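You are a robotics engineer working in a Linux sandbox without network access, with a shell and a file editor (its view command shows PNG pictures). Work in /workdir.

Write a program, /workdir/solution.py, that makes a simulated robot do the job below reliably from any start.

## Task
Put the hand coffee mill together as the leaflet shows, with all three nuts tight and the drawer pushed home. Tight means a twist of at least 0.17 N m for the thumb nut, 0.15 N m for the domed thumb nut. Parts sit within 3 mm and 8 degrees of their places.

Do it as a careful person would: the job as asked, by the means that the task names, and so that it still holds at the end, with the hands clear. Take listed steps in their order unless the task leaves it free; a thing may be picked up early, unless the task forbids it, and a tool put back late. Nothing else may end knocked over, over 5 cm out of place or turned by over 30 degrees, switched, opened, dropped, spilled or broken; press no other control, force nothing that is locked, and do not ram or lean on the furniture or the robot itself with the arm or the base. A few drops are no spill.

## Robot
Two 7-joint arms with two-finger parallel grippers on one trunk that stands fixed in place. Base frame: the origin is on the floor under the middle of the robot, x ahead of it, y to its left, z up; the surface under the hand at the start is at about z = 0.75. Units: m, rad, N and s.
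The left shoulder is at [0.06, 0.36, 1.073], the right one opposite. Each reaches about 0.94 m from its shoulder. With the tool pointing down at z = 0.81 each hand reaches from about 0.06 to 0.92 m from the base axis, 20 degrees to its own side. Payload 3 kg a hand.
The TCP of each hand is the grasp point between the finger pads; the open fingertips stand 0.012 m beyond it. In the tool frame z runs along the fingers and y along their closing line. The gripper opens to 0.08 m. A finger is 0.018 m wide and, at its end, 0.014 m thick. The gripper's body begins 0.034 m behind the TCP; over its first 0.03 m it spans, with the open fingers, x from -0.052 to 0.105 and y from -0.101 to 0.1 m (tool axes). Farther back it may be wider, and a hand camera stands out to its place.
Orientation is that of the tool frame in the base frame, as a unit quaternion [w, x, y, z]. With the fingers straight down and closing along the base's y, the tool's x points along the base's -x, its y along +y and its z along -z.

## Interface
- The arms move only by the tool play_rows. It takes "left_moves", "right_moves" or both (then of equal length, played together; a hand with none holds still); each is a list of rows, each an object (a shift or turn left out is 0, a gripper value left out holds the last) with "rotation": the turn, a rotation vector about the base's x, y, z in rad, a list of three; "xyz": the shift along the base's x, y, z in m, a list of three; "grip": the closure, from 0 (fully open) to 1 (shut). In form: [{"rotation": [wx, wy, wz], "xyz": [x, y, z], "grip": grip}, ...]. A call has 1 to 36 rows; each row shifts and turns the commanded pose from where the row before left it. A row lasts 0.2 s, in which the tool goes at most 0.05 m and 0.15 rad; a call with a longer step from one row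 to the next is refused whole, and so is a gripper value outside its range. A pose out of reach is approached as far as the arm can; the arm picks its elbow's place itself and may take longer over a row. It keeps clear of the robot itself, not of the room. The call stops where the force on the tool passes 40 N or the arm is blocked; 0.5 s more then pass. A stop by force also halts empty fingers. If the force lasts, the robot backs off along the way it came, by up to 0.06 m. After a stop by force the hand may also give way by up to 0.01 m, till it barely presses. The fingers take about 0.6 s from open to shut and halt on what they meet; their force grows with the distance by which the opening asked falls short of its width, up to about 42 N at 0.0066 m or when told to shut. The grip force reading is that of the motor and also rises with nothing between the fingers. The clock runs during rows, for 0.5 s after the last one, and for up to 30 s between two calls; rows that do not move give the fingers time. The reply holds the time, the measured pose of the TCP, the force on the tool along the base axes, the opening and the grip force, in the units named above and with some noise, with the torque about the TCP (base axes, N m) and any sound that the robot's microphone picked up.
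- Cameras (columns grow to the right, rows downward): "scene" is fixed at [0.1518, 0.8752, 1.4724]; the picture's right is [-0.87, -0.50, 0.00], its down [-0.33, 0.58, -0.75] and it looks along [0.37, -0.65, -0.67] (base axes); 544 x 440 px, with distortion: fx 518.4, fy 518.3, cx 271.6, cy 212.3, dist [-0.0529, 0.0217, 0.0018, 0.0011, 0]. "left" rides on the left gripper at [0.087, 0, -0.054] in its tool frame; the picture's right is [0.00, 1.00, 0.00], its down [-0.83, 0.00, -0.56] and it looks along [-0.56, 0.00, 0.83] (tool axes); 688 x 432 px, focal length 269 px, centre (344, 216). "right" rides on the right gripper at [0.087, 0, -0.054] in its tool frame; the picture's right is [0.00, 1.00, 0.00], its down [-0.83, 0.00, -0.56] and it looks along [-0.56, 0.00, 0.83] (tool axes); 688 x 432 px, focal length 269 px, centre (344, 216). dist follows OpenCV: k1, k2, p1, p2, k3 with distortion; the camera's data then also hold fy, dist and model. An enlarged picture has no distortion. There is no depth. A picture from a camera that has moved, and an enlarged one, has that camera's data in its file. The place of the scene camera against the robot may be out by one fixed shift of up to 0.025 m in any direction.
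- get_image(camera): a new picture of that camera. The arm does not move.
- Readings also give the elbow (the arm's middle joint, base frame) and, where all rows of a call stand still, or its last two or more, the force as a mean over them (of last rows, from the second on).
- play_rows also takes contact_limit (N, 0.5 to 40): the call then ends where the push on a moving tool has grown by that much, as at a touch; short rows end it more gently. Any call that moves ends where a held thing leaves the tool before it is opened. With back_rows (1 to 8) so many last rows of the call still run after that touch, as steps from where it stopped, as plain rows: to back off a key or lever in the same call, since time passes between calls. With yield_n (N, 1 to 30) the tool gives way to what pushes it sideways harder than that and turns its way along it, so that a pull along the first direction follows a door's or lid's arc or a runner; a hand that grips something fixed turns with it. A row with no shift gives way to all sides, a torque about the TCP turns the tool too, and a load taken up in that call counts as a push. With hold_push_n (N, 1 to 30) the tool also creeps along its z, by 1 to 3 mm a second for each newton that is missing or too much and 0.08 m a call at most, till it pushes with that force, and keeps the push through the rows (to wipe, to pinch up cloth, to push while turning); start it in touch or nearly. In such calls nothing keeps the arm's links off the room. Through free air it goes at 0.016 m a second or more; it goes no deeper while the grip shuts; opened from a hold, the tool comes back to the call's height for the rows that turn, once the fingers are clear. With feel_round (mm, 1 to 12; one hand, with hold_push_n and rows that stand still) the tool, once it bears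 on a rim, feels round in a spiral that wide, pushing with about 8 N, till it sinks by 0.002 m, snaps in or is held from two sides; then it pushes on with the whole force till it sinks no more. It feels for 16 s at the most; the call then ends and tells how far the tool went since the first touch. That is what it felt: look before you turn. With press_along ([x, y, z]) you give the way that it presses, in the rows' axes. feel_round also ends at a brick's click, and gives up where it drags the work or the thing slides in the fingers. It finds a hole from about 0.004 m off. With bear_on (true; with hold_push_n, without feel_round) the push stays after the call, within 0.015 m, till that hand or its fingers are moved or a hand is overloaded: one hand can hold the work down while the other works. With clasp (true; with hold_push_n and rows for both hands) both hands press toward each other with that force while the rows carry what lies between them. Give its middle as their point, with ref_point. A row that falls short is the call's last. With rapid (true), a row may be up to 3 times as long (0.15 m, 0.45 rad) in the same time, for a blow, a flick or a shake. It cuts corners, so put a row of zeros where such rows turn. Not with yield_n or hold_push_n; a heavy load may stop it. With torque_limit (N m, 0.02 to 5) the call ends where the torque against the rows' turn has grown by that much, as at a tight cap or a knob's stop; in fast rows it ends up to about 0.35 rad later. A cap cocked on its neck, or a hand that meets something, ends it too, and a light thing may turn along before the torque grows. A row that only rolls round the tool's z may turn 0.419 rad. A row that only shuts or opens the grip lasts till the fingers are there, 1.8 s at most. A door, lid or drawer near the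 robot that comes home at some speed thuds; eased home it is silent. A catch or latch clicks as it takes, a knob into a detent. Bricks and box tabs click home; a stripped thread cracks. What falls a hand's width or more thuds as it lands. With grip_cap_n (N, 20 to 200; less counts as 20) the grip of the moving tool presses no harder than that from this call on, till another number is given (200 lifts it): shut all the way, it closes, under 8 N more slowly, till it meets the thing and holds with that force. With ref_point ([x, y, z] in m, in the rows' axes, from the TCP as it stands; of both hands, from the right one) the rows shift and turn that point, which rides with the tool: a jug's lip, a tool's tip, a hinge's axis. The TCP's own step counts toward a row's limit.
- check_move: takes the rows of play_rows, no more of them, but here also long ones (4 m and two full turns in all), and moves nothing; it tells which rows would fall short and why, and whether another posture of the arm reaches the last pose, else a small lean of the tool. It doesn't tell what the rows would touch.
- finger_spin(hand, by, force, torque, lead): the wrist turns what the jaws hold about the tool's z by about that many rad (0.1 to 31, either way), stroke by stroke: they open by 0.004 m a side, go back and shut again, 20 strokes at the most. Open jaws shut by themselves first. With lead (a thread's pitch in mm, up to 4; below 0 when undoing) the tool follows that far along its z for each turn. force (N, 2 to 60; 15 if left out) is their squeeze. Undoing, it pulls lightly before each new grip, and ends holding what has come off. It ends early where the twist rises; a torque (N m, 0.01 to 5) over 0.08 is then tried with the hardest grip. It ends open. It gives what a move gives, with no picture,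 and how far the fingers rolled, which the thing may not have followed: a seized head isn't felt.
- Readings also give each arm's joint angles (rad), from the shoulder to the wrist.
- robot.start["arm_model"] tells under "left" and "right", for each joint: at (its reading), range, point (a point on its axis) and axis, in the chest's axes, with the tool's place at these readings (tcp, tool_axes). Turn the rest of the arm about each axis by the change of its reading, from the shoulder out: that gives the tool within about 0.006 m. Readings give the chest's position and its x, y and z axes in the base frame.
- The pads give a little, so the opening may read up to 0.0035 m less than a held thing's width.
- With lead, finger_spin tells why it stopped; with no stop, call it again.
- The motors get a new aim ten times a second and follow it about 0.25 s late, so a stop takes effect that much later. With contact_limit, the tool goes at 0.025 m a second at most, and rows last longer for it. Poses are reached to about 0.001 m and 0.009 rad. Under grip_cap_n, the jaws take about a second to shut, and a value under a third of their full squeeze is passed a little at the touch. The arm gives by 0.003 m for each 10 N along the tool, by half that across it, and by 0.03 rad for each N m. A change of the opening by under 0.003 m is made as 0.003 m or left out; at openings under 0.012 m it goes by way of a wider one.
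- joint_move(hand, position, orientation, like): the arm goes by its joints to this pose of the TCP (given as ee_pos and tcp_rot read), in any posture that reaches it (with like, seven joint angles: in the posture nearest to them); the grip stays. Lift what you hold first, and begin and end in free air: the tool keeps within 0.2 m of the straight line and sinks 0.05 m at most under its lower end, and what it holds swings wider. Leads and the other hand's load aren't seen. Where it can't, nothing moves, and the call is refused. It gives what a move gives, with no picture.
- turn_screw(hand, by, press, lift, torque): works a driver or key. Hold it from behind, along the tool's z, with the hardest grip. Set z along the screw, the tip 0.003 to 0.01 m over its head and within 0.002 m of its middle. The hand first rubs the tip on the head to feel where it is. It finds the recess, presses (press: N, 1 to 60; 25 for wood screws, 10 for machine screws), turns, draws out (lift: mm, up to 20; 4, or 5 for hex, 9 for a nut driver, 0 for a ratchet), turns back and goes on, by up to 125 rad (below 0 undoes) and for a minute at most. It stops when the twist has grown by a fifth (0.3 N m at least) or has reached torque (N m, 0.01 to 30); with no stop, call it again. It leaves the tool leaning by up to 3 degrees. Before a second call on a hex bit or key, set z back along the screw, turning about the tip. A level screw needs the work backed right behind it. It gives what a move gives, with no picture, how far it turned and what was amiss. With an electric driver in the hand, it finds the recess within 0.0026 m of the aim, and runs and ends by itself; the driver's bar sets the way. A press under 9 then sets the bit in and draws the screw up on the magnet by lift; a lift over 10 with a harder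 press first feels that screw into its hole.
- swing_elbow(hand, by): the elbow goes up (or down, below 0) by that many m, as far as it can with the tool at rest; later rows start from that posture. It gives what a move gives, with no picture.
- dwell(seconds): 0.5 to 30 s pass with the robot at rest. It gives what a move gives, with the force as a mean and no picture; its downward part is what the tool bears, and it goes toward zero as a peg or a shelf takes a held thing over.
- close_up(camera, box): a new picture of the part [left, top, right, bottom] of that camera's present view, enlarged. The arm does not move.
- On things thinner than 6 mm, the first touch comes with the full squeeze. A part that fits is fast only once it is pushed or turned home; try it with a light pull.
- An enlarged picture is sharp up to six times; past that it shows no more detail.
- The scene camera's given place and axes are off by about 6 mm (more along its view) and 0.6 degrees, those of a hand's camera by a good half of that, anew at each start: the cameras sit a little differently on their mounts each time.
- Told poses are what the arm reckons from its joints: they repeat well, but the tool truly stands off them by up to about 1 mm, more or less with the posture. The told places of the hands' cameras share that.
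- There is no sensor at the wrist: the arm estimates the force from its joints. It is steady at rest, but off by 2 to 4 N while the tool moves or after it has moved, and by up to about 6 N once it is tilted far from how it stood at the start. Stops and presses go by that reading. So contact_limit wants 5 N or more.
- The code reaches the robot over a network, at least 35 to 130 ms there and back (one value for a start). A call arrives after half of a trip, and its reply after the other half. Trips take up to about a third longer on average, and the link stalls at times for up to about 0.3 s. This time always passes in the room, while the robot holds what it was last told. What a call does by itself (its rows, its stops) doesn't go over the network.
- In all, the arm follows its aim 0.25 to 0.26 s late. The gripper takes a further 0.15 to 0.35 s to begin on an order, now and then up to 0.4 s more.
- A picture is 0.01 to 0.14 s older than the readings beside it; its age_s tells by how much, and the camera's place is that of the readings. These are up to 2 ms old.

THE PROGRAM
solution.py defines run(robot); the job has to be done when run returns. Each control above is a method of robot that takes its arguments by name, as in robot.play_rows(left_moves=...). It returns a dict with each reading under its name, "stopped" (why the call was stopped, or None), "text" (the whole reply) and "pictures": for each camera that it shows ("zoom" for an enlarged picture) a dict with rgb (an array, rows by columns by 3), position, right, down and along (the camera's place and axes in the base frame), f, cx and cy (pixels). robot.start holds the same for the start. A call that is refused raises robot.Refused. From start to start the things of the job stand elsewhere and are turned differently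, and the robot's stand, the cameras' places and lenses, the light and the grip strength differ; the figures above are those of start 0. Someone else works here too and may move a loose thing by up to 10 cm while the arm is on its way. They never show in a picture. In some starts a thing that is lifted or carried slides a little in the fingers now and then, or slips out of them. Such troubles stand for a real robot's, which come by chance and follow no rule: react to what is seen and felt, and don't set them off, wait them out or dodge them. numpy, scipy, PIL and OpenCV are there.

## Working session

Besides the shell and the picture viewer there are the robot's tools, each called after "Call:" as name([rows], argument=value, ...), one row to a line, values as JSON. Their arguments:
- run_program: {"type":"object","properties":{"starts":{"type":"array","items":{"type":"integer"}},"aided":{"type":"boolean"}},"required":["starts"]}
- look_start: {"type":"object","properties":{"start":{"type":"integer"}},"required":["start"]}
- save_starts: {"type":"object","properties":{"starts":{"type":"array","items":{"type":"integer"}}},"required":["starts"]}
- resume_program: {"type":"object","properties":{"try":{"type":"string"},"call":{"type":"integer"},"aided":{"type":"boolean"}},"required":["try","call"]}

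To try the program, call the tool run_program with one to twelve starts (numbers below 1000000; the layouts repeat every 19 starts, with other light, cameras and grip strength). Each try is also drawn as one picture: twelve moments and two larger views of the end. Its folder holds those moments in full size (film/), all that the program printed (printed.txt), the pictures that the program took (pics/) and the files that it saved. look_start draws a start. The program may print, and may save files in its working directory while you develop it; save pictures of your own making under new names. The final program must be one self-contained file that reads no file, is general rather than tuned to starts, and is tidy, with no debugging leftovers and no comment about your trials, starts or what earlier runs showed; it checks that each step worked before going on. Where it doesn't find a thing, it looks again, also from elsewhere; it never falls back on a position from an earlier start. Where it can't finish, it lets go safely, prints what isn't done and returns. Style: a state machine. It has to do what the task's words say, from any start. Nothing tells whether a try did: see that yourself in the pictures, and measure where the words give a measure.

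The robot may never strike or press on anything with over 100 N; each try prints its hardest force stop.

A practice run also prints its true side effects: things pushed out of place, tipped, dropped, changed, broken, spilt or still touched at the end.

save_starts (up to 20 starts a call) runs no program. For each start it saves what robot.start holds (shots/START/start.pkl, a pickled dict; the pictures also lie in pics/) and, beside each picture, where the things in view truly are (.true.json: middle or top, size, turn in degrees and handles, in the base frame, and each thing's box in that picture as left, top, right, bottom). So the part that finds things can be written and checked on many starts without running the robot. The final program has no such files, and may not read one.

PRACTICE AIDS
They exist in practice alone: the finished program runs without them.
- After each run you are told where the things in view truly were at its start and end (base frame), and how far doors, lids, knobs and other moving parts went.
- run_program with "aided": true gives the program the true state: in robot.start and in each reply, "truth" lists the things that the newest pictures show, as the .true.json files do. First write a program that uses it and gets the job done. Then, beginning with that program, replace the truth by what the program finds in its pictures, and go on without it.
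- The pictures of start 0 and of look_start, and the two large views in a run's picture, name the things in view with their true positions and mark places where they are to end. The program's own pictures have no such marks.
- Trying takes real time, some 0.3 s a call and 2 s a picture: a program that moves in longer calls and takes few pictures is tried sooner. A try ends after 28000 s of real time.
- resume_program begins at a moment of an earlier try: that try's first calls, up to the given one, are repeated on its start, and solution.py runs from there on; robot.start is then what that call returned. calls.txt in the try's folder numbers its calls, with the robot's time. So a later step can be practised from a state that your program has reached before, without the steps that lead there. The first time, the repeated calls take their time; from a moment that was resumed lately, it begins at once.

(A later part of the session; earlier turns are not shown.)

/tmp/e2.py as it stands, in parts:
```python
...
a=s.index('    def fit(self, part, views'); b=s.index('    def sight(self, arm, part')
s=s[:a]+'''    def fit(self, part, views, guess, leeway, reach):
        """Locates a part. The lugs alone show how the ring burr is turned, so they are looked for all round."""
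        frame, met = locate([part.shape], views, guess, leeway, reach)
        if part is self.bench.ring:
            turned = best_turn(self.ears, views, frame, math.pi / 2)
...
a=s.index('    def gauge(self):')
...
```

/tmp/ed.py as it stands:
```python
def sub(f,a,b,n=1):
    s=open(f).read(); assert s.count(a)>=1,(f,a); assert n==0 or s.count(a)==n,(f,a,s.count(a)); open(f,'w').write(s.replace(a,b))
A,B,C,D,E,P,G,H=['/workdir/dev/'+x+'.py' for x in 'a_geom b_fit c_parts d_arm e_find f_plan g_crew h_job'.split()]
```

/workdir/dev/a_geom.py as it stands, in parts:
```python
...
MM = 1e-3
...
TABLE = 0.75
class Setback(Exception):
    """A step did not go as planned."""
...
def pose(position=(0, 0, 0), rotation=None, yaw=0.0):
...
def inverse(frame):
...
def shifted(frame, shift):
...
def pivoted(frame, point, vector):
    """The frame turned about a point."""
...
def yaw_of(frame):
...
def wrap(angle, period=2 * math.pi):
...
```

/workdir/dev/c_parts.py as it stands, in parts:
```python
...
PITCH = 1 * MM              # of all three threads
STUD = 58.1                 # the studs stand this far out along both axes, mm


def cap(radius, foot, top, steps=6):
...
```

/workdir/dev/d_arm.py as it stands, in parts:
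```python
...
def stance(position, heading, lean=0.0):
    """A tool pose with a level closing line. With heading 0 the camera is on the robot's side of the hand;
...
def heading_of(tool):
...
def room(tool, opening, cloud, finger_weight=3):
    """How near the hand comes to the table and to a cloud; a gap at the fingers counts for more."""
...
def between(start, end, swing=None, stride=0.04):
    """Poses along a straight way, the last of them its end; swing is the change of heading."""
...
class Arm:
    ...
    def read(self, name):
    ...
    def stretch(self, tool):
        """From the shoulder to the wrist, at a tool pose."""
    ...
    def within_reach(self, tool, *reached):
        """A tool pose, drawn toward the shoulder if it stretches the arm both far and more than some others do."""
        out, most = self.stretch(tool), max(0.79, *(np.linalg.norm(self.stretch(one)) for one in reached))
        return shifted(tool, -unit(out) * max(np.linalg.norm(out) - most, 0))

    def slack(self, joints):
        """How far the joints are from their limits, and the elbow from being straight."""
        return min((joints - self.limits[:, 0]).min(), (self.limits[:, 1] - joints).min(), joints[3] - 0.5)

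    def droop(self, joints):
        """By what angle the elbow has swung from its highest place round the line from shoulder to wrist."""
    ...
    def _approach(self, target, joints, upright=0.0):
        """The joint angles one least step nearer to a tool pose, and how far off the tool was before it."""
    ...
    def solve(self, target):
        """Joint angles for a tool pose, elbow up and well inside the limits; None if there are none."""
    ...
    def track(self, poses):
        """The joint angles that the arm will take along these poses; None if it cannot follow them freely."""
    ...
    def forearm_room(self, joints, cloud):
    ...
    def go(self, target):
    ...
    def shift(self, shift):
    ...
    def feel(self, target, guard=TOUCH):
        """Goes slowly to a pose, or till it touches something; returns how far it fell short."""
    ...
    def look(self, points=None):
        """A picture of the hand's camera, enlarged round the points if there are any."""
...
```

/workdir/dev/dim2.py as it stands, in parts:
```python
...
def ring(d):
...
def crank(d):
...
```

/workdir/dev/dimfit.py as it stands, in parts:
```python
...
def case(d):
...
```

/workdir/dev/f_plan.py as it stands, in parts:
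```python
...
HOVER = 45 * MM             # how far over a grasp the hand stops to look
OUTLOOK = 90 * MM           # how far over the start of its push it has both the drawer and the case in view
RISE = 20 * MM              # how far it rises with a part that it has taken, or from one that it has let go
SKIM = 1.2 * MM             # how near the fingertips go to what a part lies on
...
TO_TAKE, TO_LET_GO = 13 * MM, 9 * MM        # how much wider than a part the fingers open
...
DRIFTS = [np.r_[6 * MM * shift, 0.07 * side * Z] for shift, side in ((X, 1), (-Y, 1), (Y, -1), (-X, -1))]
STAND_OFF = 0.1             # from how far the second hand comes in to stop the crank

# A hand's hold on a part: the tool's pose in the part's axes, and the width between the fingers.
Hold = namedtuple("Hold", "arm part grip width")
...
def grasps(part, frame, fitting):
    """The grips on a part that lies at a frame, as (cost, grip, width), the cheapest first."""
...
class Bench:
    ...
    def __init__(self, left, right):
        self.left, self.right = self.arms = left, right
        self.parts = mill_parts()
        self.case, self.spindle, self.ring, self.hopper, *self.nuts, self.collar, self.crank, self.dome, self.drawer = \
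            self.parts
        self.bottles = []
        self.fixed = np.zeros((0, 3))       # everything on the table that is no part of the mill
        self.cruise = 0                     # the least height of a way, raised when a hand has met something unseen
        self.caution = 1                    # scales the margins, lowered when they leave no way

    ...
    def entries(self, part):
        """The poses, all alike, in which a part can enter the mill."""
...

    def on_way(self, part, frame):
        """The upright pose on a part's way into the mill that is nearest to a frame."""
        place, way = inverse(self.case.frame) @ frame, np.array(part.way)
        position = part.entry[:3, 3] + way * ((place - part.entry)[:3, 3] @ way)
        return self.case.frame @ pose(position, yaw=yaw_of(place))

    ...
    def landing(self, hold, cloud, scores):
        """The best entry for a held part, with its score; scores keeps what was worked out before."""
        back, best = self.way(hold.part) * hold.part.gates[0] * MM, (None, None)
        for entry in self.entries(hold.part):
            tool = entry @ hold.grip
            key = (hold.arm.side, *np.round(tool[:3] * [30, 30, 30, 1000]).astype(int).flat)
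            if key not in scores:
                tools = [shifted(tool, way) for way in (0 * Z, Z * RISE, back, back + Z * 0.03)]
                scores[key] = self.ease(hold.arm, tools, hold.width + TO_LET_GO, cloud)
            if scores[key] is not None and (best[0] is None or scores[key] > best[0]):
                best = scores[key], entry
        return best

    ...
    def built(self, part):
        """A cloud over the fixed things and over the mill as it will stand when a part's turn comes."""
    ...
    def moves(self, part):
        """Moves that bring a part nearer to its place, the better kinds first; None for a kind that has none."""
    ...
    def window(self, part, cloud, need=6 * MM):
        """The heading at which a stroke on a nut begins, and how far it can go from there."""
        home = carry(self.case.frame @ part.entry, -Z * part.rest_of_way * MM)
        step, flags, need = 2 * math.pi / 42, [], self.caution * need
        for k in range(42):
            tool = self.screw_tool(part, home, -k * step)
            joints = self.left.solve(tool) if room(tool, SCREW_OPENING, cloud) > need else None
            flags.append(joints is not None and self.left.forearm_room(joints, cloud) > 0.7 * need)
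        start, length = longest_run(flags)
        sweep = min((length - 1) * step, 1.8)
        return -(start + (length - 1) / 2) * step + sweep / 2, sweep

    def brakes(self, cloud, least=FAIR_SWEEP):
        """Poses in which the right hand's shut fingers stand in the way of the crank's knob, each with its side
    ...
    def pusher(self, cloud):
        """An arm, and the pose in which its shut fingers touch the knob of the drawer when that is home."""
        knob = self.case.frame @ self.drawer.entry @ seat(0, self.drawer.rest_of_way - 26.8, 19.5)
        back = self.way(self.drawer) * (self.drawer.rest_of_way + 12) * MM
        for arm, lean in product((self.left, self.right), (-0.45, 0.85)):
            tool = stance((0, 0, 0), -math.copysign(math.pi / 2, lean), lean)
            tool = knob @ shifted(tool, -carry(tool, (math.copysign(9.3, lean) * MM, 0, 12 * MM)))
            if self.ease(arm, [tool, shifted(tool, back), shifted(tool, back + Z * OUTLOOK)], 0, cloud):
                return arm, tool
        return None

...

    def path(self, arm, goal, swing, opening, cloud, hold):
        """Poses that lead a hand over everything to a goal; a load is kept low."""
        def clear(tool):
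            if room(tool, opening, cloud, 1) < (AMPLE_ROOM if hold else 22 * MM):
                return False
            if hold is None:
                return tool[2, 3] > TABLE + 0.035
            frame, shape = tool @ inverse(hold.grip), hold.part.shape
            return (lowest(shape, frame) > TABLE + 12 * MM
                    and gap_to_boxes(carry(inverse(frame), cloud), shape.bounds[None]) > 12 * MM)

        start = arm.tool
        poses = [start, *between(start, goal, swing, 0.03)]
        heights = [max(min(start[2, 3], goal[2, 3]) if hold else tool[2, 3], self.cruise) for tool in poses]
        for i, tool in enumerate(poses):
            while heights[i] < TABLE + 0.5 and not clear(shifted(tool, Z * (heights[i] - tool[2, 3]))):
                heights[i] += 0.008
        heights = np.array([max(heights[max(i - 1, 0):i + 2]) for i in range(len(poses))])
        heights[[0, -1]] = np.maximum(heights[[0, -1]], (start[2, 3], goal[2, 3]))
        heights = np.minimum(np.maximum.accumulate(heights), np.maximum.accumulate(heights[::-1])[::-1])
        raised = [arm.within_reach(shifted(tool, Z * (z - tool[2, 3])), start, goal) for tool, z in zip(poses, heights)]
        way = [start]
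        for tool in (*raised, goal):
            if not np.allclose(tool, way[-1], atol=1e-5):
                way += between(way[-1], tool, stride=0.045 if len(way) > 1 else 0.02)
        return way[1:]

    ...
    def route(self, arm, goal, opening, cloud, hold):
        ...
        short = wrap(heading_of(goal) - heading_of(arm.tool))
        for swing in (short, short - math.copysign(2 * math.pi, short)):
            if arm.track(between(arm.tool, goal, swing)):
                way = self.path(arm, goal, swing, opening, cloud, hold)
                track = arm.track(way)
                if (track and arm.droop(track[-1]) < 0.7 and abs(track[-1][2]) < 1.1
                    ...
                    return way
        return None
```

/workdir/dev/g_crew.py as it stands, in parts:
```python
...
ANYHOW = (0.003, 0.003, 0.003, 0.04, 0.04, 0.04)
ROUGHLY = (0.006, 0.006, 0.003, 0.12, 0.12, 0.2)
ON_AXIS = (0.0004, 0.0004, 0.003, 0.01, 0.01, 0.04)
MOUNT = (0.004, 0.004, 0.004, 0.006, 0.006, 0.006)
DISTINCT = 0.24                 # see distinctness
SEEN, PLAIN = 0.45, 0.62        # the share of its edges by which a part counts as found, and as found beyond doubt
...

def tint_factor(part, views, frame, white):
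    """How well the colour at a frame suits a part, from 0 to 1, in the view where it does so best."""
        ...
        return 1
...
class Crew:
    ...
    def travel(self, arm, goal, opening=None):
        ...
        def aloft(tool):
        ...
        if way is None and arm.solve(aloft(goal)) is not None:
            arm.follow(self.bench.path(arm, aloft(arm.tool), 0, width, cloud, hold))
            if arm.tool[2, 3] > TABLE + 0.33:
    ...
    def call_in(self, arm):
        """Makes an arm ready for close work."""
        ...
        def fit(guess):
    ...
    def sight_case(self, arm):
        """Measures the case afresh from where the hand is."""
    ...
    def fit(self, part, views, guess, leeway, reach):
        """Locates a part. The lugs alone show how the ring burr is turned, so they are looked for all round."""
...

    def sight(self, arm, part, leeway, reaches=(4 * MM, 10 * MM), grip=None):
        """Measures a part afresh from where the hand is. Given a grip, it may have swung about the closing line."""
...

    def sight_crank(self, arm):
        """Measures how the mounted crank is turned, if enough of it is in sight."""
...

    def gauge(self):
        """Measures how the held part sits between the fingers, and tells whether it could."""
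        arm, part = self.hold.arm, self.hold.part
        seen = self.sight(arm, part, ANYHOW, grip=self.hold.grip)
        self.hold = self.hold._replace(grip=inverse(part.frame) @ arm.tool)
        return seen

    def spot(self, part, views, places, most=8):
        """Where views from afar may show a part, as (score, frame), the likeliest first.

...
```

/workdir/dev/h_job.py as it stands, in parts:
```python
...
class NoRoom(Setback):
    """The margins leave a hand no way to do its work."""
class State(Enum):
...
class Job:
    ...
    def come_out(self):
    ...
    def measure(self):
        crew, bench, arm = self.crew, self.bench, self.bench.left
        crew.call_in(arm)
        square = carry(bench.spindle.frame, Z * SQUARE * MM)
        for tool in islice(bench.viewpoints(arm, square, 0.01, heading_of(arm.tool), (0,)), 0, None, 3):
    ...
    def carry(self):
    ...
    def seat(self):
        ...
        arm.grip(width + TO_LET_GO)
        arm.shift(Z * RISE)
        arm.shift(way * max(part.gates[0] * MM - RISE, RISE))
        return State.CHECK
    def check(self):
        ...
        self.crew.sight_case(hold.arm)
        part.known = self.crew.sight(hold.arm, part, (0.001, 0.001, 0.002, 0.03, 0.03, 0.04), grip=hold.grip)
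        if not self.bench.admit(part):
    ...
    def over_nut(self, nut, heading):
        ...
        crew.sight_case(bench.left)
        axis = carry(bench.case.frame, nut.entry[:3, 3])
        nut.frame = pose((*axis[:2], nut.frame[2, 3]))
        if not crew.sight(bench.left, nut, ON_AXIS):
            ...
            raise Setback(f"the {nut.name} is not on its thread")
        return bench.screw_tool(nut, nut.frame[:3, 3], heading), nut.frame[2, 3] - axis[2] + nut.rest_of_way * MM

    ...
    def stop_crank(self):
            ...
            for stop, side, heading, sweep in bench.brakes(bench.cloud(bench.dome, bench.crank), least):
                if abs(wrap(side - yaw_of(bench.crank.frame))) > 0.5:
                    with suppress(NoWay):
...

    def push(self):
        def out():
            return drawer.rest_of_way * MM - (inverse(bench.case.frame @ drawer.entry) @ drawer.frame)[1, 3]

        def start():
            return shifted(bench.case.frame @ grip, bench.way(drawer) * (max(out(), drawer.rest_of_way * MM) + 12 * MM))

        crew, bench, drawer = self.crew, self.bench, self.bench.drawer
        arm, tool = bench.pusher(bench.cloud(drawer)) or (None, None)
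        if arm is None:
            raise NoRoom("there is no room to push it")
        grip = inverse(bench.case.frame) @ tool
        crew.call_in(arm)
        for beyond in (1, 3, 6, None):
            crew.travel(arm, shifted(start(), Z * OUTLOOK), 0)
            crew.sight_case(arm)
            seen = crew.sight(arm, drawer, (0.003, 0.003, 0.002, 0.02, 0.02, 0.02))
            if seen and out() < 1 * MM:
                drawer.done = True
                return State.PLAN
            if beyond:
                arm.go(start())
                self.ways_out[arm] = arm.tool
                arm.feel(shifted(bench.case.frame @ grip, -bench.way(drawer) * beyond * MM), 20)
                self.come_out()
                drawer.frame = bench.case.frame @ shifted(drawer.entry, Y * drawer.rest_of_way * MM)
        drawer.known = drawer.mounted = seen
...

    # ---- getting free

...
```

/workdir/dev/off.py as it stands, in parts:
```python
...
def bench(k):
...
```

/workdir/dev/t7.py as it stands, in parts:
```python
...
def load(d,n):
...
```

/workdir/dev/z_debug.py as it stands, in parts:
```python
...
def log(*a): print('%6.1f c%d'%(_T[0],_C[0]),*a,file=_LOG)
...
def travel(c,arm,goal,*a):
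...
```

```bash
cd /workdir; cat dev/mock.py; sed -n '/^class Rest/,/^def scan/p' dev/e_find.py
```

```text
exec(open('/workdir/dev/off.py').read())
import traceback
class Mock:
    class Refused(Exception): pass
    def __init__(s,k):
        s.start=pickle.load(open(f'/workdir/shots/{k}/start.pkl','rb')); s.r={k:v for k,v in s.start.items() if k!='pictures'}; s.t=0; s.n=0; s.block=0; s.pics=0; s.jm=0; s.se=0
        s.A={n:Arm(s,n) for n in('left','right')}; s.q={n:a.joints for n,a in s.A.items()}; s.o={n:.08 for n in s.A}; s.watch=None
    def reply(s,**k):
        s.n+=1
        for n,a in s.A.items():
            T=a.links(s.q[n])[0]; x,y,z,w=Rotation.from_matrix(T[:3,:3]).as_quat()
            s.r.update({n+'_ee_pos':T[:3,3],n+'_tcp_rot':[w,x,y,z],n+'_joint angles':s.q[n],n+'_opening':s.o[n]})
        return dict(s.r,stopped=None,**k)
    def play_rows(s,left_moves=None,right_moves=None,contact_limit=None,**kw):
        n='left' if left_moves else 'right'; rows=left_moves or right_moves; a=s.A[n]; T=a.links(s.q[n])[0]; assert 0<len(rows)<=36
        for r in rows:
            d,w=np.array(r.get('xyz',[0,0,0.])),np.array(r.get('rotation',[0,0,0.]))
            if np.linalg.norm(d)>.05 or np.linalg.norm(w)>(.419 if np.linalg.norm(np.cross(w,T[:3,2]))<.02 else .15): raise s.Refused('row too long %s %s'%(d,w))
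            T=nudged(T,np.r_[d,w]); s.t+=.2
            for _ in range(4): s.q[n]=np.clip(a._approach(T,s.q[n])[0],*a.limits.T)
            if 'grip' in r:
                o=.08*(1-r['grip']); s.t+=.6
                if o>s.block: s.block=0
                s.o[n]=max(o,s.block)
            if s.watch: s.watch(n,a.links(s.q[n])[0],s.q[n])
        s.t+=.6; return s.reply()
    def joint_move(s,hand,position,orientation,like):
        s.jm+=1; s.t+=2; q0=s.q[hand]; s.q[hand]=np.array(like)
        for u in np.linspace(0,1,12):
            q=q0+(s.q[hand]-q0)*u
            if s.watch: s.watch(hand,s.A[hand].links(q)[0],q)
        return s.reply()
    def swing_elbow(s,hand,by):
        a=s.A[hand]; T=a.links(s.q[hand])[0]; s.se+=1; s.t+=1.2
        for _ in range(60):
            q=s.q[hand]; t,pv,ax=a.links(q); J=np.vstack([np.cross(ax,t[:3,3]-pv).T,.3*ax.T]); n=np.linalg.svd(J)[2][-1]
            c=[a._approach(T,a._approach(T,q+d*n)[0])[0] for d in(-.06,0,.06)]; c=[x for x in c if a.slack(x)>0] or [q]; s.q[hand]=min(c,key=a.droop)
        return s.reply()
def dry(k,verbose=False):
    B=bench(k); m=Mock(k); j=Job(m); b=j.bench; c=j.crew; near={}
    b.fixed=B.fixed
    for p,q in zip(b.parts,B.parts):
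        p.frame,p.known=q.frame,q.known
        if not p.known: p.frame,p.known=pose((.36,.1+.06*b.parts.index(p),TABLE)),True
    def look(arm,points=None): m.pics+=1; return 1
    Arm.look=look; c.screened=lambda v:v
    def cal(arm,views,*a): arm.calibrated=True; assert len(views)>1; near['views '+arm.side]=len(views)
    c.calibrate=cal; c.orient_case=lambda v:0
    def survey(): c.tour((0*X,-.07*X,.07*Y)); cal(b.left,c.circle_case(b.left))
    c.survey=survey
    c.sight=lambda arm,*a,**k:bool(c.look(arm)); c.sight_case=c.sight_crank=lambda arm:c.look(arm); c.sight_square=lambda arm:bool(c.look(arm))
    g=j.grasp
    def grasp():
        og=Arm.grip
        def gr(a,o):
            if o==0: m.block=j.move.hold.width
            og(a,o)
        Arm.grip=gr
        try: return g()
        finally: Arm.grip=og
    j.grasp=grasp
    def rd(nut,h,sw):
        a=b.left; t=j.over_nut(nut,h)[0]; a.go(t); q=a.joints; a.play(a.stroke_rows(sw,.025,SCREW_OPENING)); assert np.abs(a.joints-q).max()<.05,'stroke hits a limit'; nut.frame=shifted(nut.frame,-Z*nut.rest_of_way*MM); m.t+=nut.rest_of_way*6.28/sw*4.7
    j.run_down=rd
    def watch(n,T,q):
        a=m.A[n]; o='right' if n=='left' else 'left'; O=m.A[o]; oc=O.cloud(O.links(m.q[o])[0],m.q[o],m.o[o])
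        own=j.move.hold.part if j.move else None
        for tag,cl in(('things',b.cloud(own,j.step)),('arm',oc)):
            d=min(room(T,m.o[n],cl,1) if tag=='things' else gap_to_boxes(carry(inverse(T),cl),HULL),a.forearm_room(q,cl))
            if d<(.001 if tag=='things' else .015): key=(tag,j.step.name,S[0],n); (verbose and print('NEAR',key,round(d*1000),fmt(T),round(a.forearm_room(q,cl)*1000))); near[key]=min(near.get(key,99),round(d*1000))
    m.watch=watch; S=['']
    for st in State:
        if st is not State.END:
            def w(f=getattr(j,st.name.lower()),nm=st.name):
                S[0]=nm
                if verbose: print('%5.0f'%m.t,nm,j.step.name,m.q['left'].round(1))
                try: return f()
                except Setback as e:
                    print('   in',nm,[x.name for x in traceback.extract_tb(e.__traceback__)][1:],fmt(b.left.tool),m.q['left'].round(1)); raise
            setattr(j,st.name.lower(),w)
    t0=time.time(); j.run(); print('== %d: %.0f s, %d calls, %d pics, %d jm, %d se, cpu %.0f'%(k,m.t,m.n,m.pics,m.jm,m.se,time.time()-t0),near,flush=True); return j,m
if __name__=='__main__':
    SETBACKS_A_STEP=2
    for k in map(int,sys.argv[1:]): dry(k,len(sys.argv)==2)
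class Rest:
    """One way in which a shape can lie on a level surface, and how it then looks from each side."""

    def __init__(self, shape, up, symmetry):
        self.shape, self.up = shape, up
        tipped = Rotation.align_vectors([Z], [up])[0].as_matrix()
        cloud = shape.cloud @ tipped.T
        low, high = cloud.min(0), cloud.max(0)
        self.frame = pose(-np.array([*(low + high)[:2] / 2, low[2]]), tipped)
        self.radius = np.linalg.norm(carry(self.frame, shape.cloud)[:, :2], axis=1).max()
        period = 2 * math.pi / (symmetry if abs(up[2]) > 0.99 else 1)
        count = math.ceil(period * self.radius / (3.5 * CELL))
        self.yaws = np.arange(count) * period / count
        self.height = np.median(carry(self.frame, shape.points)[:, 2])
        self._looks = {}

    def look(self, slant, side):
        """Some of the edge points, with their directions, as seen at this slant from this side."""
        key = (min(round(slant / 0.25), 4), round(side / (math.pi / 8)) % 16)
        if key not in self._looks:
            eye = turn(Z * key[1] * math.pi / 8) @ turn(Y * max(0.25 * key[0], 0.05)) @ Z * 0.45
            points, tangents = self.shape.edges(carry(inverse(self.frame), eye))
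            some = np.linspace(0, len(points) - 1, 56).astype(int)
            self._looks[key] = carry(self.frame, points[some]), tangents[some] @ self.frame[:3, :3].T
        return self._looks[key]


def stable_ups(shape, symmetry):
    """The directions, in the shape's axes, that point up when it lies at rest; its own z comes first."""
    faces, middle = ConvexHull(shape.cloud).equations, shape.cloud.mean(0)
    heights = -(faces[:, :3] @ middle + faces[:, 3])
    spins = [turn(Z * k * 2 * math.pi / symmetry) for k in range(symmetry)]
    ups = [Z]
    for i in np.argsort(heights):
        up = -faces[i, :3]
        new = max((spin @ up) @ other for spin in spins for other in ups) < math.cos(0.3)
        if new and (faces[:, :3] @ (middle - up * heights[i]) + faces[:, 3]).max() < 0.02 * MM:
            ups.append(up)
    return ups


def edge_map(view, height, corner, size):
    """A bird's-eye map of the plane at a height that tells, for each direction, where edges run that way."""
    xs, ys = (corner[i] + CELL * np.arange(size[i]) for i in (0, 1))
    pixels = view.project(np.stack([*np.meshgrid(xs, ys, indexing="ij"), np.full(size, height)], -1))
    image = view.sample(pixels, int(np.clip(math.log2(CELL * view.f / (view.camera[2, 3] - height)), 0, 3)))
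    dx, dy = (cv2.Sobel(image, -1, *order, scale=1 / 8) for order in ((0, 1), (1, 0)))
    xx, xy, yy = (dx * dx).sum(2), (dx * dy).sum(2), (dy * dy).sum(2)
    shown = view.inside(pixels) & (cv2.remap(view.unmasked, pixels.astype(np.float32), None, cv2.INTER_NEAREST) > 0)
    strength = shown * (xx + yy) / (xx + yy + 0.012 ** 2)
    layers = []
    for angle in np.arange(WAYS) * math.pi / WAYS:
        c, s = math.cos(angle), math.sin(angle)
        share = (s * s * xx - 2 * s * c * xy + c * c * yy) / (xx + yy + 1e-12)
        layer = (strength * share ** 5).astype(np.float32)
        layers.append((layer + 2 * cv2.dilate(layer, np.ones((3, 3)))) / 3)
    return (100 * (layers - 0.8 * np.mean(layers, 0))).astype(np.int8)


def scan(view, rest, surface, area, most=8):
```

```bash
cd /workdir; cat > /tmp/s.py <<'E'
import glob,re
for d in sorted(glob.glob('runs/0[23]*_start*')):
    r=int(d[5:8])
    if r<22 or r==29: continue
    try: L=open(d+'/log.txt').read().split('\n')
    except: continue
    st=None
    for i,l in enumerate(L):
        m=re.match(r'\s*[\d.]+ c\d+ ([A-Z_]+) ',l)
        if m: st=m[1]
        if ' move ' in l: mv=l
        if st=='CARRY' and 'joint_move' in l: print(d[5:],re.sub(r'\s+',' ',mv)[6:150],l.split('None')[1])
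E
python3 /tmp/s.py
```

```text
023_start49  c529 move right drawer at [562.0 -53.5 750.1] y-28.2 t0.1 h1.1>1.0 lean -0.50>-0.50 fit cpu 0.2   q [0.98, -0.26, -0.01, 2.42, -0.02, 0.5, 0.04]
023_start49  c529 move right drawer at [562.0 -53.5 750.1] y-28.2 t0.1 h1.1>1.0 lean -0.50>-0.50 fit cpu 0.2   q [0.72, -0.02, -0.03, 2.0, 0.49, 1.32, -1.98]
023_start50  c146 move right ring burr at [517.2 307.6 750.4] y49.8 t0.1 h-3.1>-1.6 lean 0.80>0.80 fit cpu 0.6   q [0.75, -0.21, -0.02, 2.36, 1.03, 0.66, 1.57]Traceback (most recent call last):
  File "/tmp/s.py", line 12, in <module>
    if st=='CARRY' and 'joint_move' in l: print(d[5:],re.sub(r'\s+',' ',mv)[6:150],l.split('None')[1])
                                                                                   ~~~~~~~~~~~~~~~^^^
IndexError: list index out of range
```

```bash
cd /workdir; sed -i "s/l.split('None')\[1\]/l[-48:]/" /tmp/s.py; python3 /tmp/s.py | tail -14; cat > /tmp/t.py <<'E'
exec(open('/workdir/dev/t22.py').read())
import copy
c,b=load('/workdir/runs/031_start88',117)
m=next(filter(None,b.moves(b.ring))); h=m.hold; a=h.arm
t0=shifted(b.ring.frame@h.grip,Z*RISE); goal=shifted(m.goal@h.grip,Z*.111)
print(a.solve(t0).round(2),a.solve(goal).round(2))
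cloud=b.cloud(b.ring)
for q0 in (a.solve(t0),np.array([1.08, 1.06, -0.04, 1.23, -1.12, 0.69, -1.31])):
    x,y,z,w=Rotation.from_matrix(t0[:3,:3]).as_quat(); a.reading=dict(a.reading,right_ee_pos=t0[:3,3],right_tcp_rot=[w,x,y,z]); a.reading['right_joint angles']=q0
    short=wrap(heading_of(goal)-heading_of(t0))
    for sw in (short,short-math.copysign(2*math.pi,short)):
        tr=a.track(between(t0,goal,sw)); print(round(sw,2),'straight',tr and tr[-1].round(2))
        way=b.path(a,goal,sw,.047,cloud,h); q=q0
        tr=a.track(way); print('  path',tr and (tr[-1].round(2),a.droop(tr[-1]),min(a.forearm_room(j,cloud) for j in tr)))
        if not tr:
            for i,t in enumerate(between(t0,goal,sw)):
                for _ in range(7): q,e=a._approach(t,q)
                if e>.002 or a.slack(q)<.06: print('   fails',i,e,q.round(2),np.linalg.norm(a.stretch(t))); break
E
OMP_NUM_THREADS=1 python3 /tmp/t.py
```

```text
023_start54  c408 move left crank at [357.7 424.7 750.8] y18.0 t0.0 h0.3>1.7 lean 0.30>0.30 fit cpu 0.2  joint_move it found no way there; nothing moved
023_start54  c408 move left crank at [357.7 424.7 750.8] y18.0 t0.0 h0.3>1.7 lean 0.30>0.30 fit cpu 0.2 as refused: it found no way there; nothing moved
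023_start54  c408 move left crank at [357.7 424.7 750.8] y18.0 t0.0 h0.3>1.7 lean 0.30>0.30 fit cpu 0.2  joint_move it found no way there; nothing moved
023_start54  c408 move left crank at [357.7 424.7 750.8] y18.0 t0.0 h0.3>1.7 lean 0.30>0.30 fit cpu 0.2 as refused: it found no way there; nothing moved
023_start54  c408 move left crank at [357.7 424.7 750.8] y18.0 t0.0 h0.3>1.7 lean 0.30>0.30 fit cpu 0.2 ne  q [-0.37, -0.39, 0.0, 2.36, 0.11, 1.2, 1.25]
023_start66  c422 move right domed nut at [721.7 78.0 749.9] y0.0 t0.0 h-1.6>3.1 lean 0.80>0.80 fit cpu 2.2  joint_move it found no way there; nothing moved
023_start66  c422 move right domed nut at [721.7 78.0 749.9] y0.0 t0.0 h-1.6>3.1 lean 0.80>0.80 fit cpu 2.2 as refused: it found no way there; nothing moved
031_start82  c553 move left drawer at [317.3 142.3 750.6] y-57.4 t0.1 h0.6>2.7 lean 0.00>0.00 to [419.7 139.4 750.1] y62.6 t0.1 cpu 1.8  q [0.48, -0.43, -0.02, 2.4, -0.02, 1.15, -3.14]
031_start85  c389 move left domed nut at [720.2 78.8 750.0] y0.0 t0.0 h-1.8>2.4 lean 0.80>0.80 fit cpu 1.7 e  q [0.28, -0.23, -0.03, 2.42, 1.12, 0.41, 1.7]
031_start86  c573 move right drawer at [487.7 24.0 750.3] y-81.3 t0.0 h0.2>2.2 lean -0.50>-0.50 fit cpu 0.3  joint_move it found no way there; nothing moved
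031_start86  c573 move right drawer at [487.7 24.0 750.3] y-81.3 t0.0 h0.2>2.2 lean -0.50>-0.50 fit cpu 0.3   q [0.88, -0.02, -0.22, 1.98, -0.01, 1.18, 0.0]
031_start86  c573 move right drawer at [487.7 24.0 750.3] y-81.3 t0.0 h0.2>2.2 lean -0.50>-0.50 fit cpu 0.3  q [0.69, -0.04, -0.04, 2.05, 0.54, 1.16, -1.74]
031_start88  c117 move right ring burr at [516.3 306.5 749.6] y50.0 t0.1 h-3.1>-1.6 lean 0.80>0.80 fit cpu 0.8   q [0.75, -0.21, -0.02, 2.36, 1.05, 0.65, 1.55]
031_start90  c269 move left second thumb nut at [529.8 370.1 750.2] y0.0 t0.0 h0.3>-2.6 lean -0.30>-0.30 fit cpu 1.3  q [-0.07, 0.08, -0.13, 1.82, 0.11, 1.52, -2.84]
[ 1.13  1.06 -0.13  1.24 -1.03  0.64 -1.34] [0.69 0.92 0.11 1.13 0.81 0.67 1.78]
1.47 straight None
  path None
   fails 10 1.0327380701853114e-15 [ 0.11  1.34  1.2   1.13 -0.73  0.64 -3.81] 0.7538876728680122
-4.82 straight None
  path None
   fails 3 0.002999509570374798 [ 1.16  1.46 -0.17  0.45 -0.65  1.32 -1.36] 0.8074184674034922
1.47 straight None
  path None
   fails 10 6.003407938291395e-16 [ 0.11  1.35  1.21  1.13 -0.74  0.65 -3.81] 0.7538876728680122
-4.82 straight None
  path None
   fails 3 0.0019167201975596373 [ 1.14  1.5  -0.08  0.37 -0.74  1.36 -1.37] 0.8074184674034922
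```

```bash
cd /workdir; python3 - <<'E'
exec(open('/tmp/ed.py').read())
# --- righted course
sub(D,"max(0.79, *(np.linalg.norm(self.stretch(one)) for one in reached))","max([0.79, *(np.linalg.norm(self.stretch(one)) for one in reached)])")
sub(D,'''    def slack(self, joints):''','''    def course(self, goal, swing, righted=False):
        """Poses that lead to a goal with this change of heading; if righted, the hand points straight down between."""
        if not righted:
            return between(self.tool, goal, swing, 0.03)
        first, last = (self.within_reach(stance(tool[:3, 3], heading_of(tool))) for tool in (self.tool, goal))
        return [pose for leg in ((self.tool, first, 0), (first, last, swing), (last, goal, 0)) for pose in between(*leg, 0.03)]

    def slack(self, joints):''')
sub(D,"return [pose for leg in ((self.tool, first, 0), (first, last, swing), (last, goal, 0)) for pose in between(*leg, 0.03)]",
"legs = (self.tool, first, 0), (first, last, swing), (last, goal, 0)\n        return [tool for leg in legs for tool in between(*leg, 0.03)]")
sub(P,'''    def path(self, arm, goal, swing, opening, cloud, hold):
        """Poses that lead a hand over everything to a goal; a load is kept low."""''','''    def path(self, arm, course, opening, cloud, hold):
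        """A course, raised so that it leads a hand over everything; a load is kept low."""''')
sub(P,'''        start = arm.tool
        poses = [start, *between(start, goal, swing, 0.03)]
''','''        start, *_, goal = poses = [arm.tool, *course]
''')
sub(P,'''        for swing in (short, short - math.copysign(2 * math.pi, short)):
            if arm.track(between(arm.tool, goal, swing)):
                way = self.path(arm, goal, swing, opening, cloud, hold)
''','''        for righted, swing in product((False, True), (short, short - math.copysign(2 * math.pi, short))):
            course = arm.course(goal, swing, righted)
            if arm.track(course):
                way = self.path(arm, course, opening, cloud, hold)
''')
sub(G,"self.bench.path(arm, aloft(arm.tool), 0, width, cloud, hold)","self.bench.path(arm, arm.course(aloft(arm.tool), 0), width, cloud, hold)")
# --- brake side
sub(P,"STAND_OFF = 0.1 ","KNOB_ROOM = 0.5             # how far round the mill from the crank's knob that hand can come in, rad\nSTAND_OFF = 0.1 ")
s=open(P).read()
s=s.replace("""KNOB_ROOM = 0.5             # how far round the mill from the crank's knob that hand can come in, rad
STAND_OFF = 0.1             # from how far the second hand comes in to stop the crank
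""","""STAND_OFF = 0.1             # from how far the second hand comes in to stop the crank
KNOB_ROOM = 0.5             # and how far round the mill from the crank's knob it has to do so, rad
""")
open(P,'w').write(s)
sub(P,'''        self.caution = 1    ''','''        self.kept_side = math.nan           # the side of the mill that the crank's knob has to leave free
        self.caution = 1    ''')
sub(P,'''        for entry in self.entries(hold.part):
            tool = entry @ hold.grip
''','''        for entry in self.entries(hold.part):
            if hold.part is self.crank and abs(wrap(yaw_of(entry) - self.kept_side)) < KNOB_ROOM + 0.1:
                continue
            tool = entry @ hold.grip
''')
sub(H,"if abs(wrap(side - yaw_of(bench.crank.frame))) > 0.5:","if abs(wrap(side - yaw_of(bench.crank.frame))) > KNOB_ROOM:")
sub(H,'''        crew.call_in(arm)
        square = carry''','''        bench.kept_side = next((side for _, side, _, _ in bench.brakes(bench.built(bench.crank))), math.nan)
        crew.call_in(arm)
        square = carry''')
# --- letting go
sub(P,"RISE = 20 * MM              # how far it rises with a part that it has taken, or from one that it has let go",
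"RISE, CLEAR = 20 * MM, 30 * MM      # how far it rises with a part that it has taken, and from one that it has let go")
sub(P,"for way in (0 * Z, Z * RISE, back, back + Z * 0.03)]","for way in (0 * Z, Z * CLEAR, back + Z * CLEAR, back)]")
sub(H,'''        arm.shift(Z * RISE)
        arm.shift(way * max(part.gates[0] * MM - RISE, RISE))''','''        arm.shift(Z * CLEAR)
        arm.shift(way * max(part.gates[0] * MM - CLEAR, 10 * MM))''')
E
grep -n "def wrap" -A4 dev/a_geom.py; sed -n '/^def adjust/,/^def matches/p' dev/b_fit.py; sed -n '/^def matches/,/^def support/p' dev/b_fit.py
```

```text
75:def wrap(angle, period=2 * math.pi):
76-    return (angle + period / 2) % period - period / 2
77-
78-
79-def level(angle):
def adjust(place, start, leeway, reach):
    """Finds the numbers that lay shapes best onto the edges in their views.

    place(numbers) lists (view, shape, the shape's pose in the camera's axes); leeway tells how far each
    number is expected to stray from its start. Returns the numbers and the share of edges that were met.
    """
    start, leeway = np.array(start, float), np.array(leeway, float)
    free = np.flatnonzero(leeway)
    numbers, fine = start.copy(), 0.12 * MM
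    stages = [reach * 0.4 ** k for k in range(8) if reach * 0.4 ** k > 1.1 * MM] + [0.8 * MM, 0.5 * MM]
    for stage in stages:
        traces = [Trace(view, shape, relative, stage) for view, shape, relative in place(numbers)]
        slopes = []
        for i in free:
            tried = place(numbers + 1e-5 * (np.arange(len(numbers)) == i))
            slopes.append(np.concatenate([t.moved(r) for t, (_, _, r) in zip(traces, tried)]) / 1e-5)
        slopes = np.array(slopes).reshape(len(free), -1).T
        ends = np.cumsum([len(t.points) for t in traces])[:-1]
        step, pull = np.zeros(len(free)), 20 / leeway[free] ** 2
        for width in np.geomspace(0.5 * stage, max(0.2 * stage, fine), 6):
            aims, trust = [], []
            for trace, moved in zip(traces, np.split(slopes @ step, ends)):
                likeness, pixels = trace.likeness(moved, width)
                total = likeness.sum(1)
                aims.append((likeness * trace.offsets).sum(1) / np.maximum(total, 1e-9))
                trust.append(total / (total + 0.15) / pixels ** 2)
            aims, trust = np.concatenate(aims), np.concatenate(trust)
            step = np.linalg.solve(slopes.T @ (slopes * trust[:, None]) + np.diag(pull),
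                                   slopes.T @ (trust * aims) - pull * (numbers - start)[free])
        numbers[free] += step
    return numbers, support(place(numbers))


def matches(placed, width=0.2 * MM):
def matches(placed, width=0.2 * MM):
    """For each edge point that should be in sight, how well its picture bears it out, from 0 to 1."""
    traces = [Trace(view, shape, relative, 3 * width) for view, shape, relative in placed]
    return np.concatenate([t.likeness(np.zeros(len(t.points)), width)[0].max(1) for t in traces])


def support(placed):
```

```bash
cd /workdir; python3 - <<'E'
exec(open('/tmp/ed.py').read())
s=open(G).read()
a=s.index("    def sight(self, arm, part"); b=s.index("    def sight_crank")
s=s[:a]+'''    def match(self, part, view, guesses, leeway, reaches, least=SEEN):
        """Gives a part the pose near some guesses that a view bears out best, and tells whether there is one."""
        best = least
        for reach, guess in product(reaches, guesses):
            frame, met = self.fit(part, [view], guess, np.array(leeway) * reach / reaches[0], reach)
            if met > best:
                part.frame, best = frame, met
            if met > PLAIN:
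                break
        return best > least

    def sight(self, arm, part, leeway, near=(), far=()):
        """Measures a part afresh from where the hand is; it may have come to one of some near or far frames."""
        return (self.match(part, self.look(arm, part), [part.frame, *near], leeway, (4 * MM, 10 * MM))
                or bool(far) and self.match(part, self.look(arm), far, ROUGHLY, (8 * MM,), (SEEN + PLAIN) / 2))

'''+s[b:]
a=s.index("    def gauge(self)"); b=s.index("    def spot(self")
s=s[:a]+'''    def gauge(self):
        """Measures how the held part sits between the fingers, and tells whether it could."""
        arm, part, grip, _ = self.hold
        frame = arm.tool @ inverse(grip)
        seen = self.sight(arm, part, ANYHOW, swung(frame, grip, SAGS), swung(frame, grip, np.arange(0.5, 1.9, 0.25)))
        self.hold = self.hold._replace(grip=inverse(part.frame) @ arm.tool)
        return seen

'''+s[b:]
s=s.replace('''def tint_factor(''','''def swung(frame, grip, angles):
    """A part's frame, swung either way by these angles about the line between the pads that grip it."""
    tool = frame @ grip
    return [pivoted(frame, carry(tool, Z * 7 * MM), tool[:3, 1] * angle * side) for angle in angles for side in (1, -1)]


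def tint_factor(''')
s=s.replace('''DISTINCT = 0.24 ''','''SAGS = (0.12, 0.27)             # the angles by which a part may well have given way in the fingers
DISTINCT = 0.24 ''')
open(G,'w').write(s)

sub(H,"self.crew.sight(hold.arm, part, (0.001, 0.001, 0.002, 0.03, 0.03, 0.04), grip=hold.grip)","self.crew.sight(hold.arm, part, SEATED, swung(part.frame, hold.grip, SAGS))")
sub(G,"ON_AXIS = (","SEATED = (0.001, 0.001, 0.002, 0.03, 0.03, 0.04)\nON_AXIS = (")
s=open(H).read()
a=s.index("    def push(self):"); b=s.index("    # ---- getting free")
s=s[:a]+'''    def push(self):
        crew, bench, drawer = self.crew, self.bench, self.bench.drawer
        arm, tool = bench.pusher(bench.cloud(drawer)) or (None, None)
        if arm is None:
            raise NoRoom("there is no room to push it")
        grip, way, back = inverse(bench.case.frame) @ tool, bench.way(drawer), drawer.rest_of_way * MM
        crew.call_in(arm)
        for beyond in (1, 3, 6, None):
            crew.travel(arm, shifted(bench.case.frame @ grip, way * (back + RUN_UP) + Z * OUTLOOK), 0)
            crew.sight_case(arm)
            places = [shifted(bench.home(drawer), way * out) for out in np.arange(0, 0.09, 0.012)]
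            seen = crew.sight(arm, drawer, (0.003, 0.003, 0.002, 0.02, 0.02, 0.02), far=places)
            off = carry(drawer.frame, DRAWER_KNOB) - carry(bench.home(drawer), DRAWER_KNOB)
            if seen and off @ way < 1 * MM:
                drawer.done = True
                return State.PLAN
            if beyond:
                arm.go(shifted(bench.case.frame @ grip, off + way * (max(back - off @ way, 0) + RUN_UP)))
                self.ways_out[arm] = arm.tool
                short = arm.feel(shifted(bench.case.frame @ grip, -way * beyond * MM), 12)
                drawer.frame = shifted(bench.home(drawer), way * max(short - beyond * MM, 0))
                self.come_out()
        drawer.known = drawer.mounted = seen
        raise Setback("the drawer does not go home")

'''+s[b:]
open(H,'w').write(s)
sub(P,'''        knob = self.case.frame @ self.drawer.entry @ seat(0, self.drawer.rest_of_way - 26.8, 19.5)
        back = self.way(self.drawer) * (self.drawer.rest_of_way + 12) * MM
''','''        knob = self.home(self.drawer) @ pose(DRAWER_KNOB)
        back = self.way(self.drawer) * (self.drawer.rest_of_way * MM + RUN_UP)
''')
sub(P,"OUTLOOK = 90 * MM ","RUN_UP = 12 * MM            # how far before the drawer's knob it begins its push\nOUTLOOK = 90 * MM ")
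sub(P,"how far over the start of its push it has","how far over that place it has")
sub(C,"STUD = 58.1 ","DRAWER_KNOB = np.array([0, -26.8, 19.5]) * MM       # where the drawer is pushed\nSTUD = 58.1 ")
s=open(C).read()
s=s.replace("""DRAWER_KNOB = np.array([0, -26.8, 19.5]) * MM       # where the drawer is pushed
STUD = 58.1                 # the studs stand this far out along both axes, mm
""","""STUD = 58.1                 # the studs stand this far out along both axes, mm
DRAWER_KNOB = np.array([0, -26.8, 19.5]) * MM       # where the drawer is pushed, in its axes
""")
open(C,'w').write(s)
sub(P,'''    def on_way(self, part, frame):''','''    def home(self, part):
        """The pose of a part that has been screwed or pushed on from its entry."""
        return shifted(self.case.frame @ part.entry, -self.way(part) * part.rest_of_way * MM)

    def on_way(self, part, frame):''')
sub(P,"home = carry(self.case.frame @ part.entry, -Z * part.rest_of_way * MM)\n        step, flags, need = 2","home, step, flags, need = self.home(part)[:3, 3], 2")
sub(H,'''        axis = carry(bench.case.frame, nut.entry[:3, 3])
        nut.frame = pose((*axis[:2], nut.frame[2, 3]))''','''        home = bench.home(nut)[:3, 3]
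        nut.frame = pose((*home[:2], nut.frame[2, 3]))''')
sub(H,"nut.frame[2, 3] - axis[2] + nut.rest_of_way * MM","nut.frame[2, 3] - home[2]")
E
cat > /tmp/t.py <<'E'
exec(open('/workdir/dev/t22.py').read())
c,b=load('/workdir/runs/031_start92',544)
d=b.drawer; cloud=b.cloud(d); up=pose(Z*TABLE)
for cost,grip,w in grasps(d,up,True):
    if grip[0,3]>0:
        t=b.case.frame@d.entry@grip
        print('h%.1f lean %.2f'%(wrap(heading_of(t)-yaw_of(b.case.frame)),math.atan2(t[2,0],-t[2,2])),[[round(room(shifted(t,-b.way(d)*k*MM+Z*r),w+TO_LET_GO,cloud,1)*1000) for r in (0,.03)] for k in (0,5,10)])
E
OMP_NUM_THREADS=1 python3 /tmp/t.py
```

```text
h-1.6 lean 0.00 [[-10, -15], [-11, -15], [-11, -15]]
h1.6 lean -0.00 [[-2, 8], [-3, 3], [-6, -1]]
h-1.6 lean 0.30 [[-10, 6], [-13, 1], [-15, -4]]
h-1.6 lean -0.30 [[-15, -12], [-15, -12], [-15, -12]]
h1.6 lean 0.30 [[-10, -6], [-10, -9], [-12, -11]]
h1.6 lean -0.30 [[15, 15], [10, 10], [5, 5]]
h-1.6 lean -0.50 [[-20, -15], [-23, -15], [-26, -15]]
h1.6 lean -0.50 [[22, 12], [17, 8], [12, 3]]
h-1.6 lean 0.55 [[3, 12], [0, 7], [-1, 2]]
h1.6 lean 0.55 [[-27, -13], [-29, -14], [-31, -14]]
h-1.6 lean 0.80 [[18, 11], [16, 6], [11, 2]]
h1.6 lean 0.80 [[-50, -26], [-45, -25], [-40, -26]]
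```

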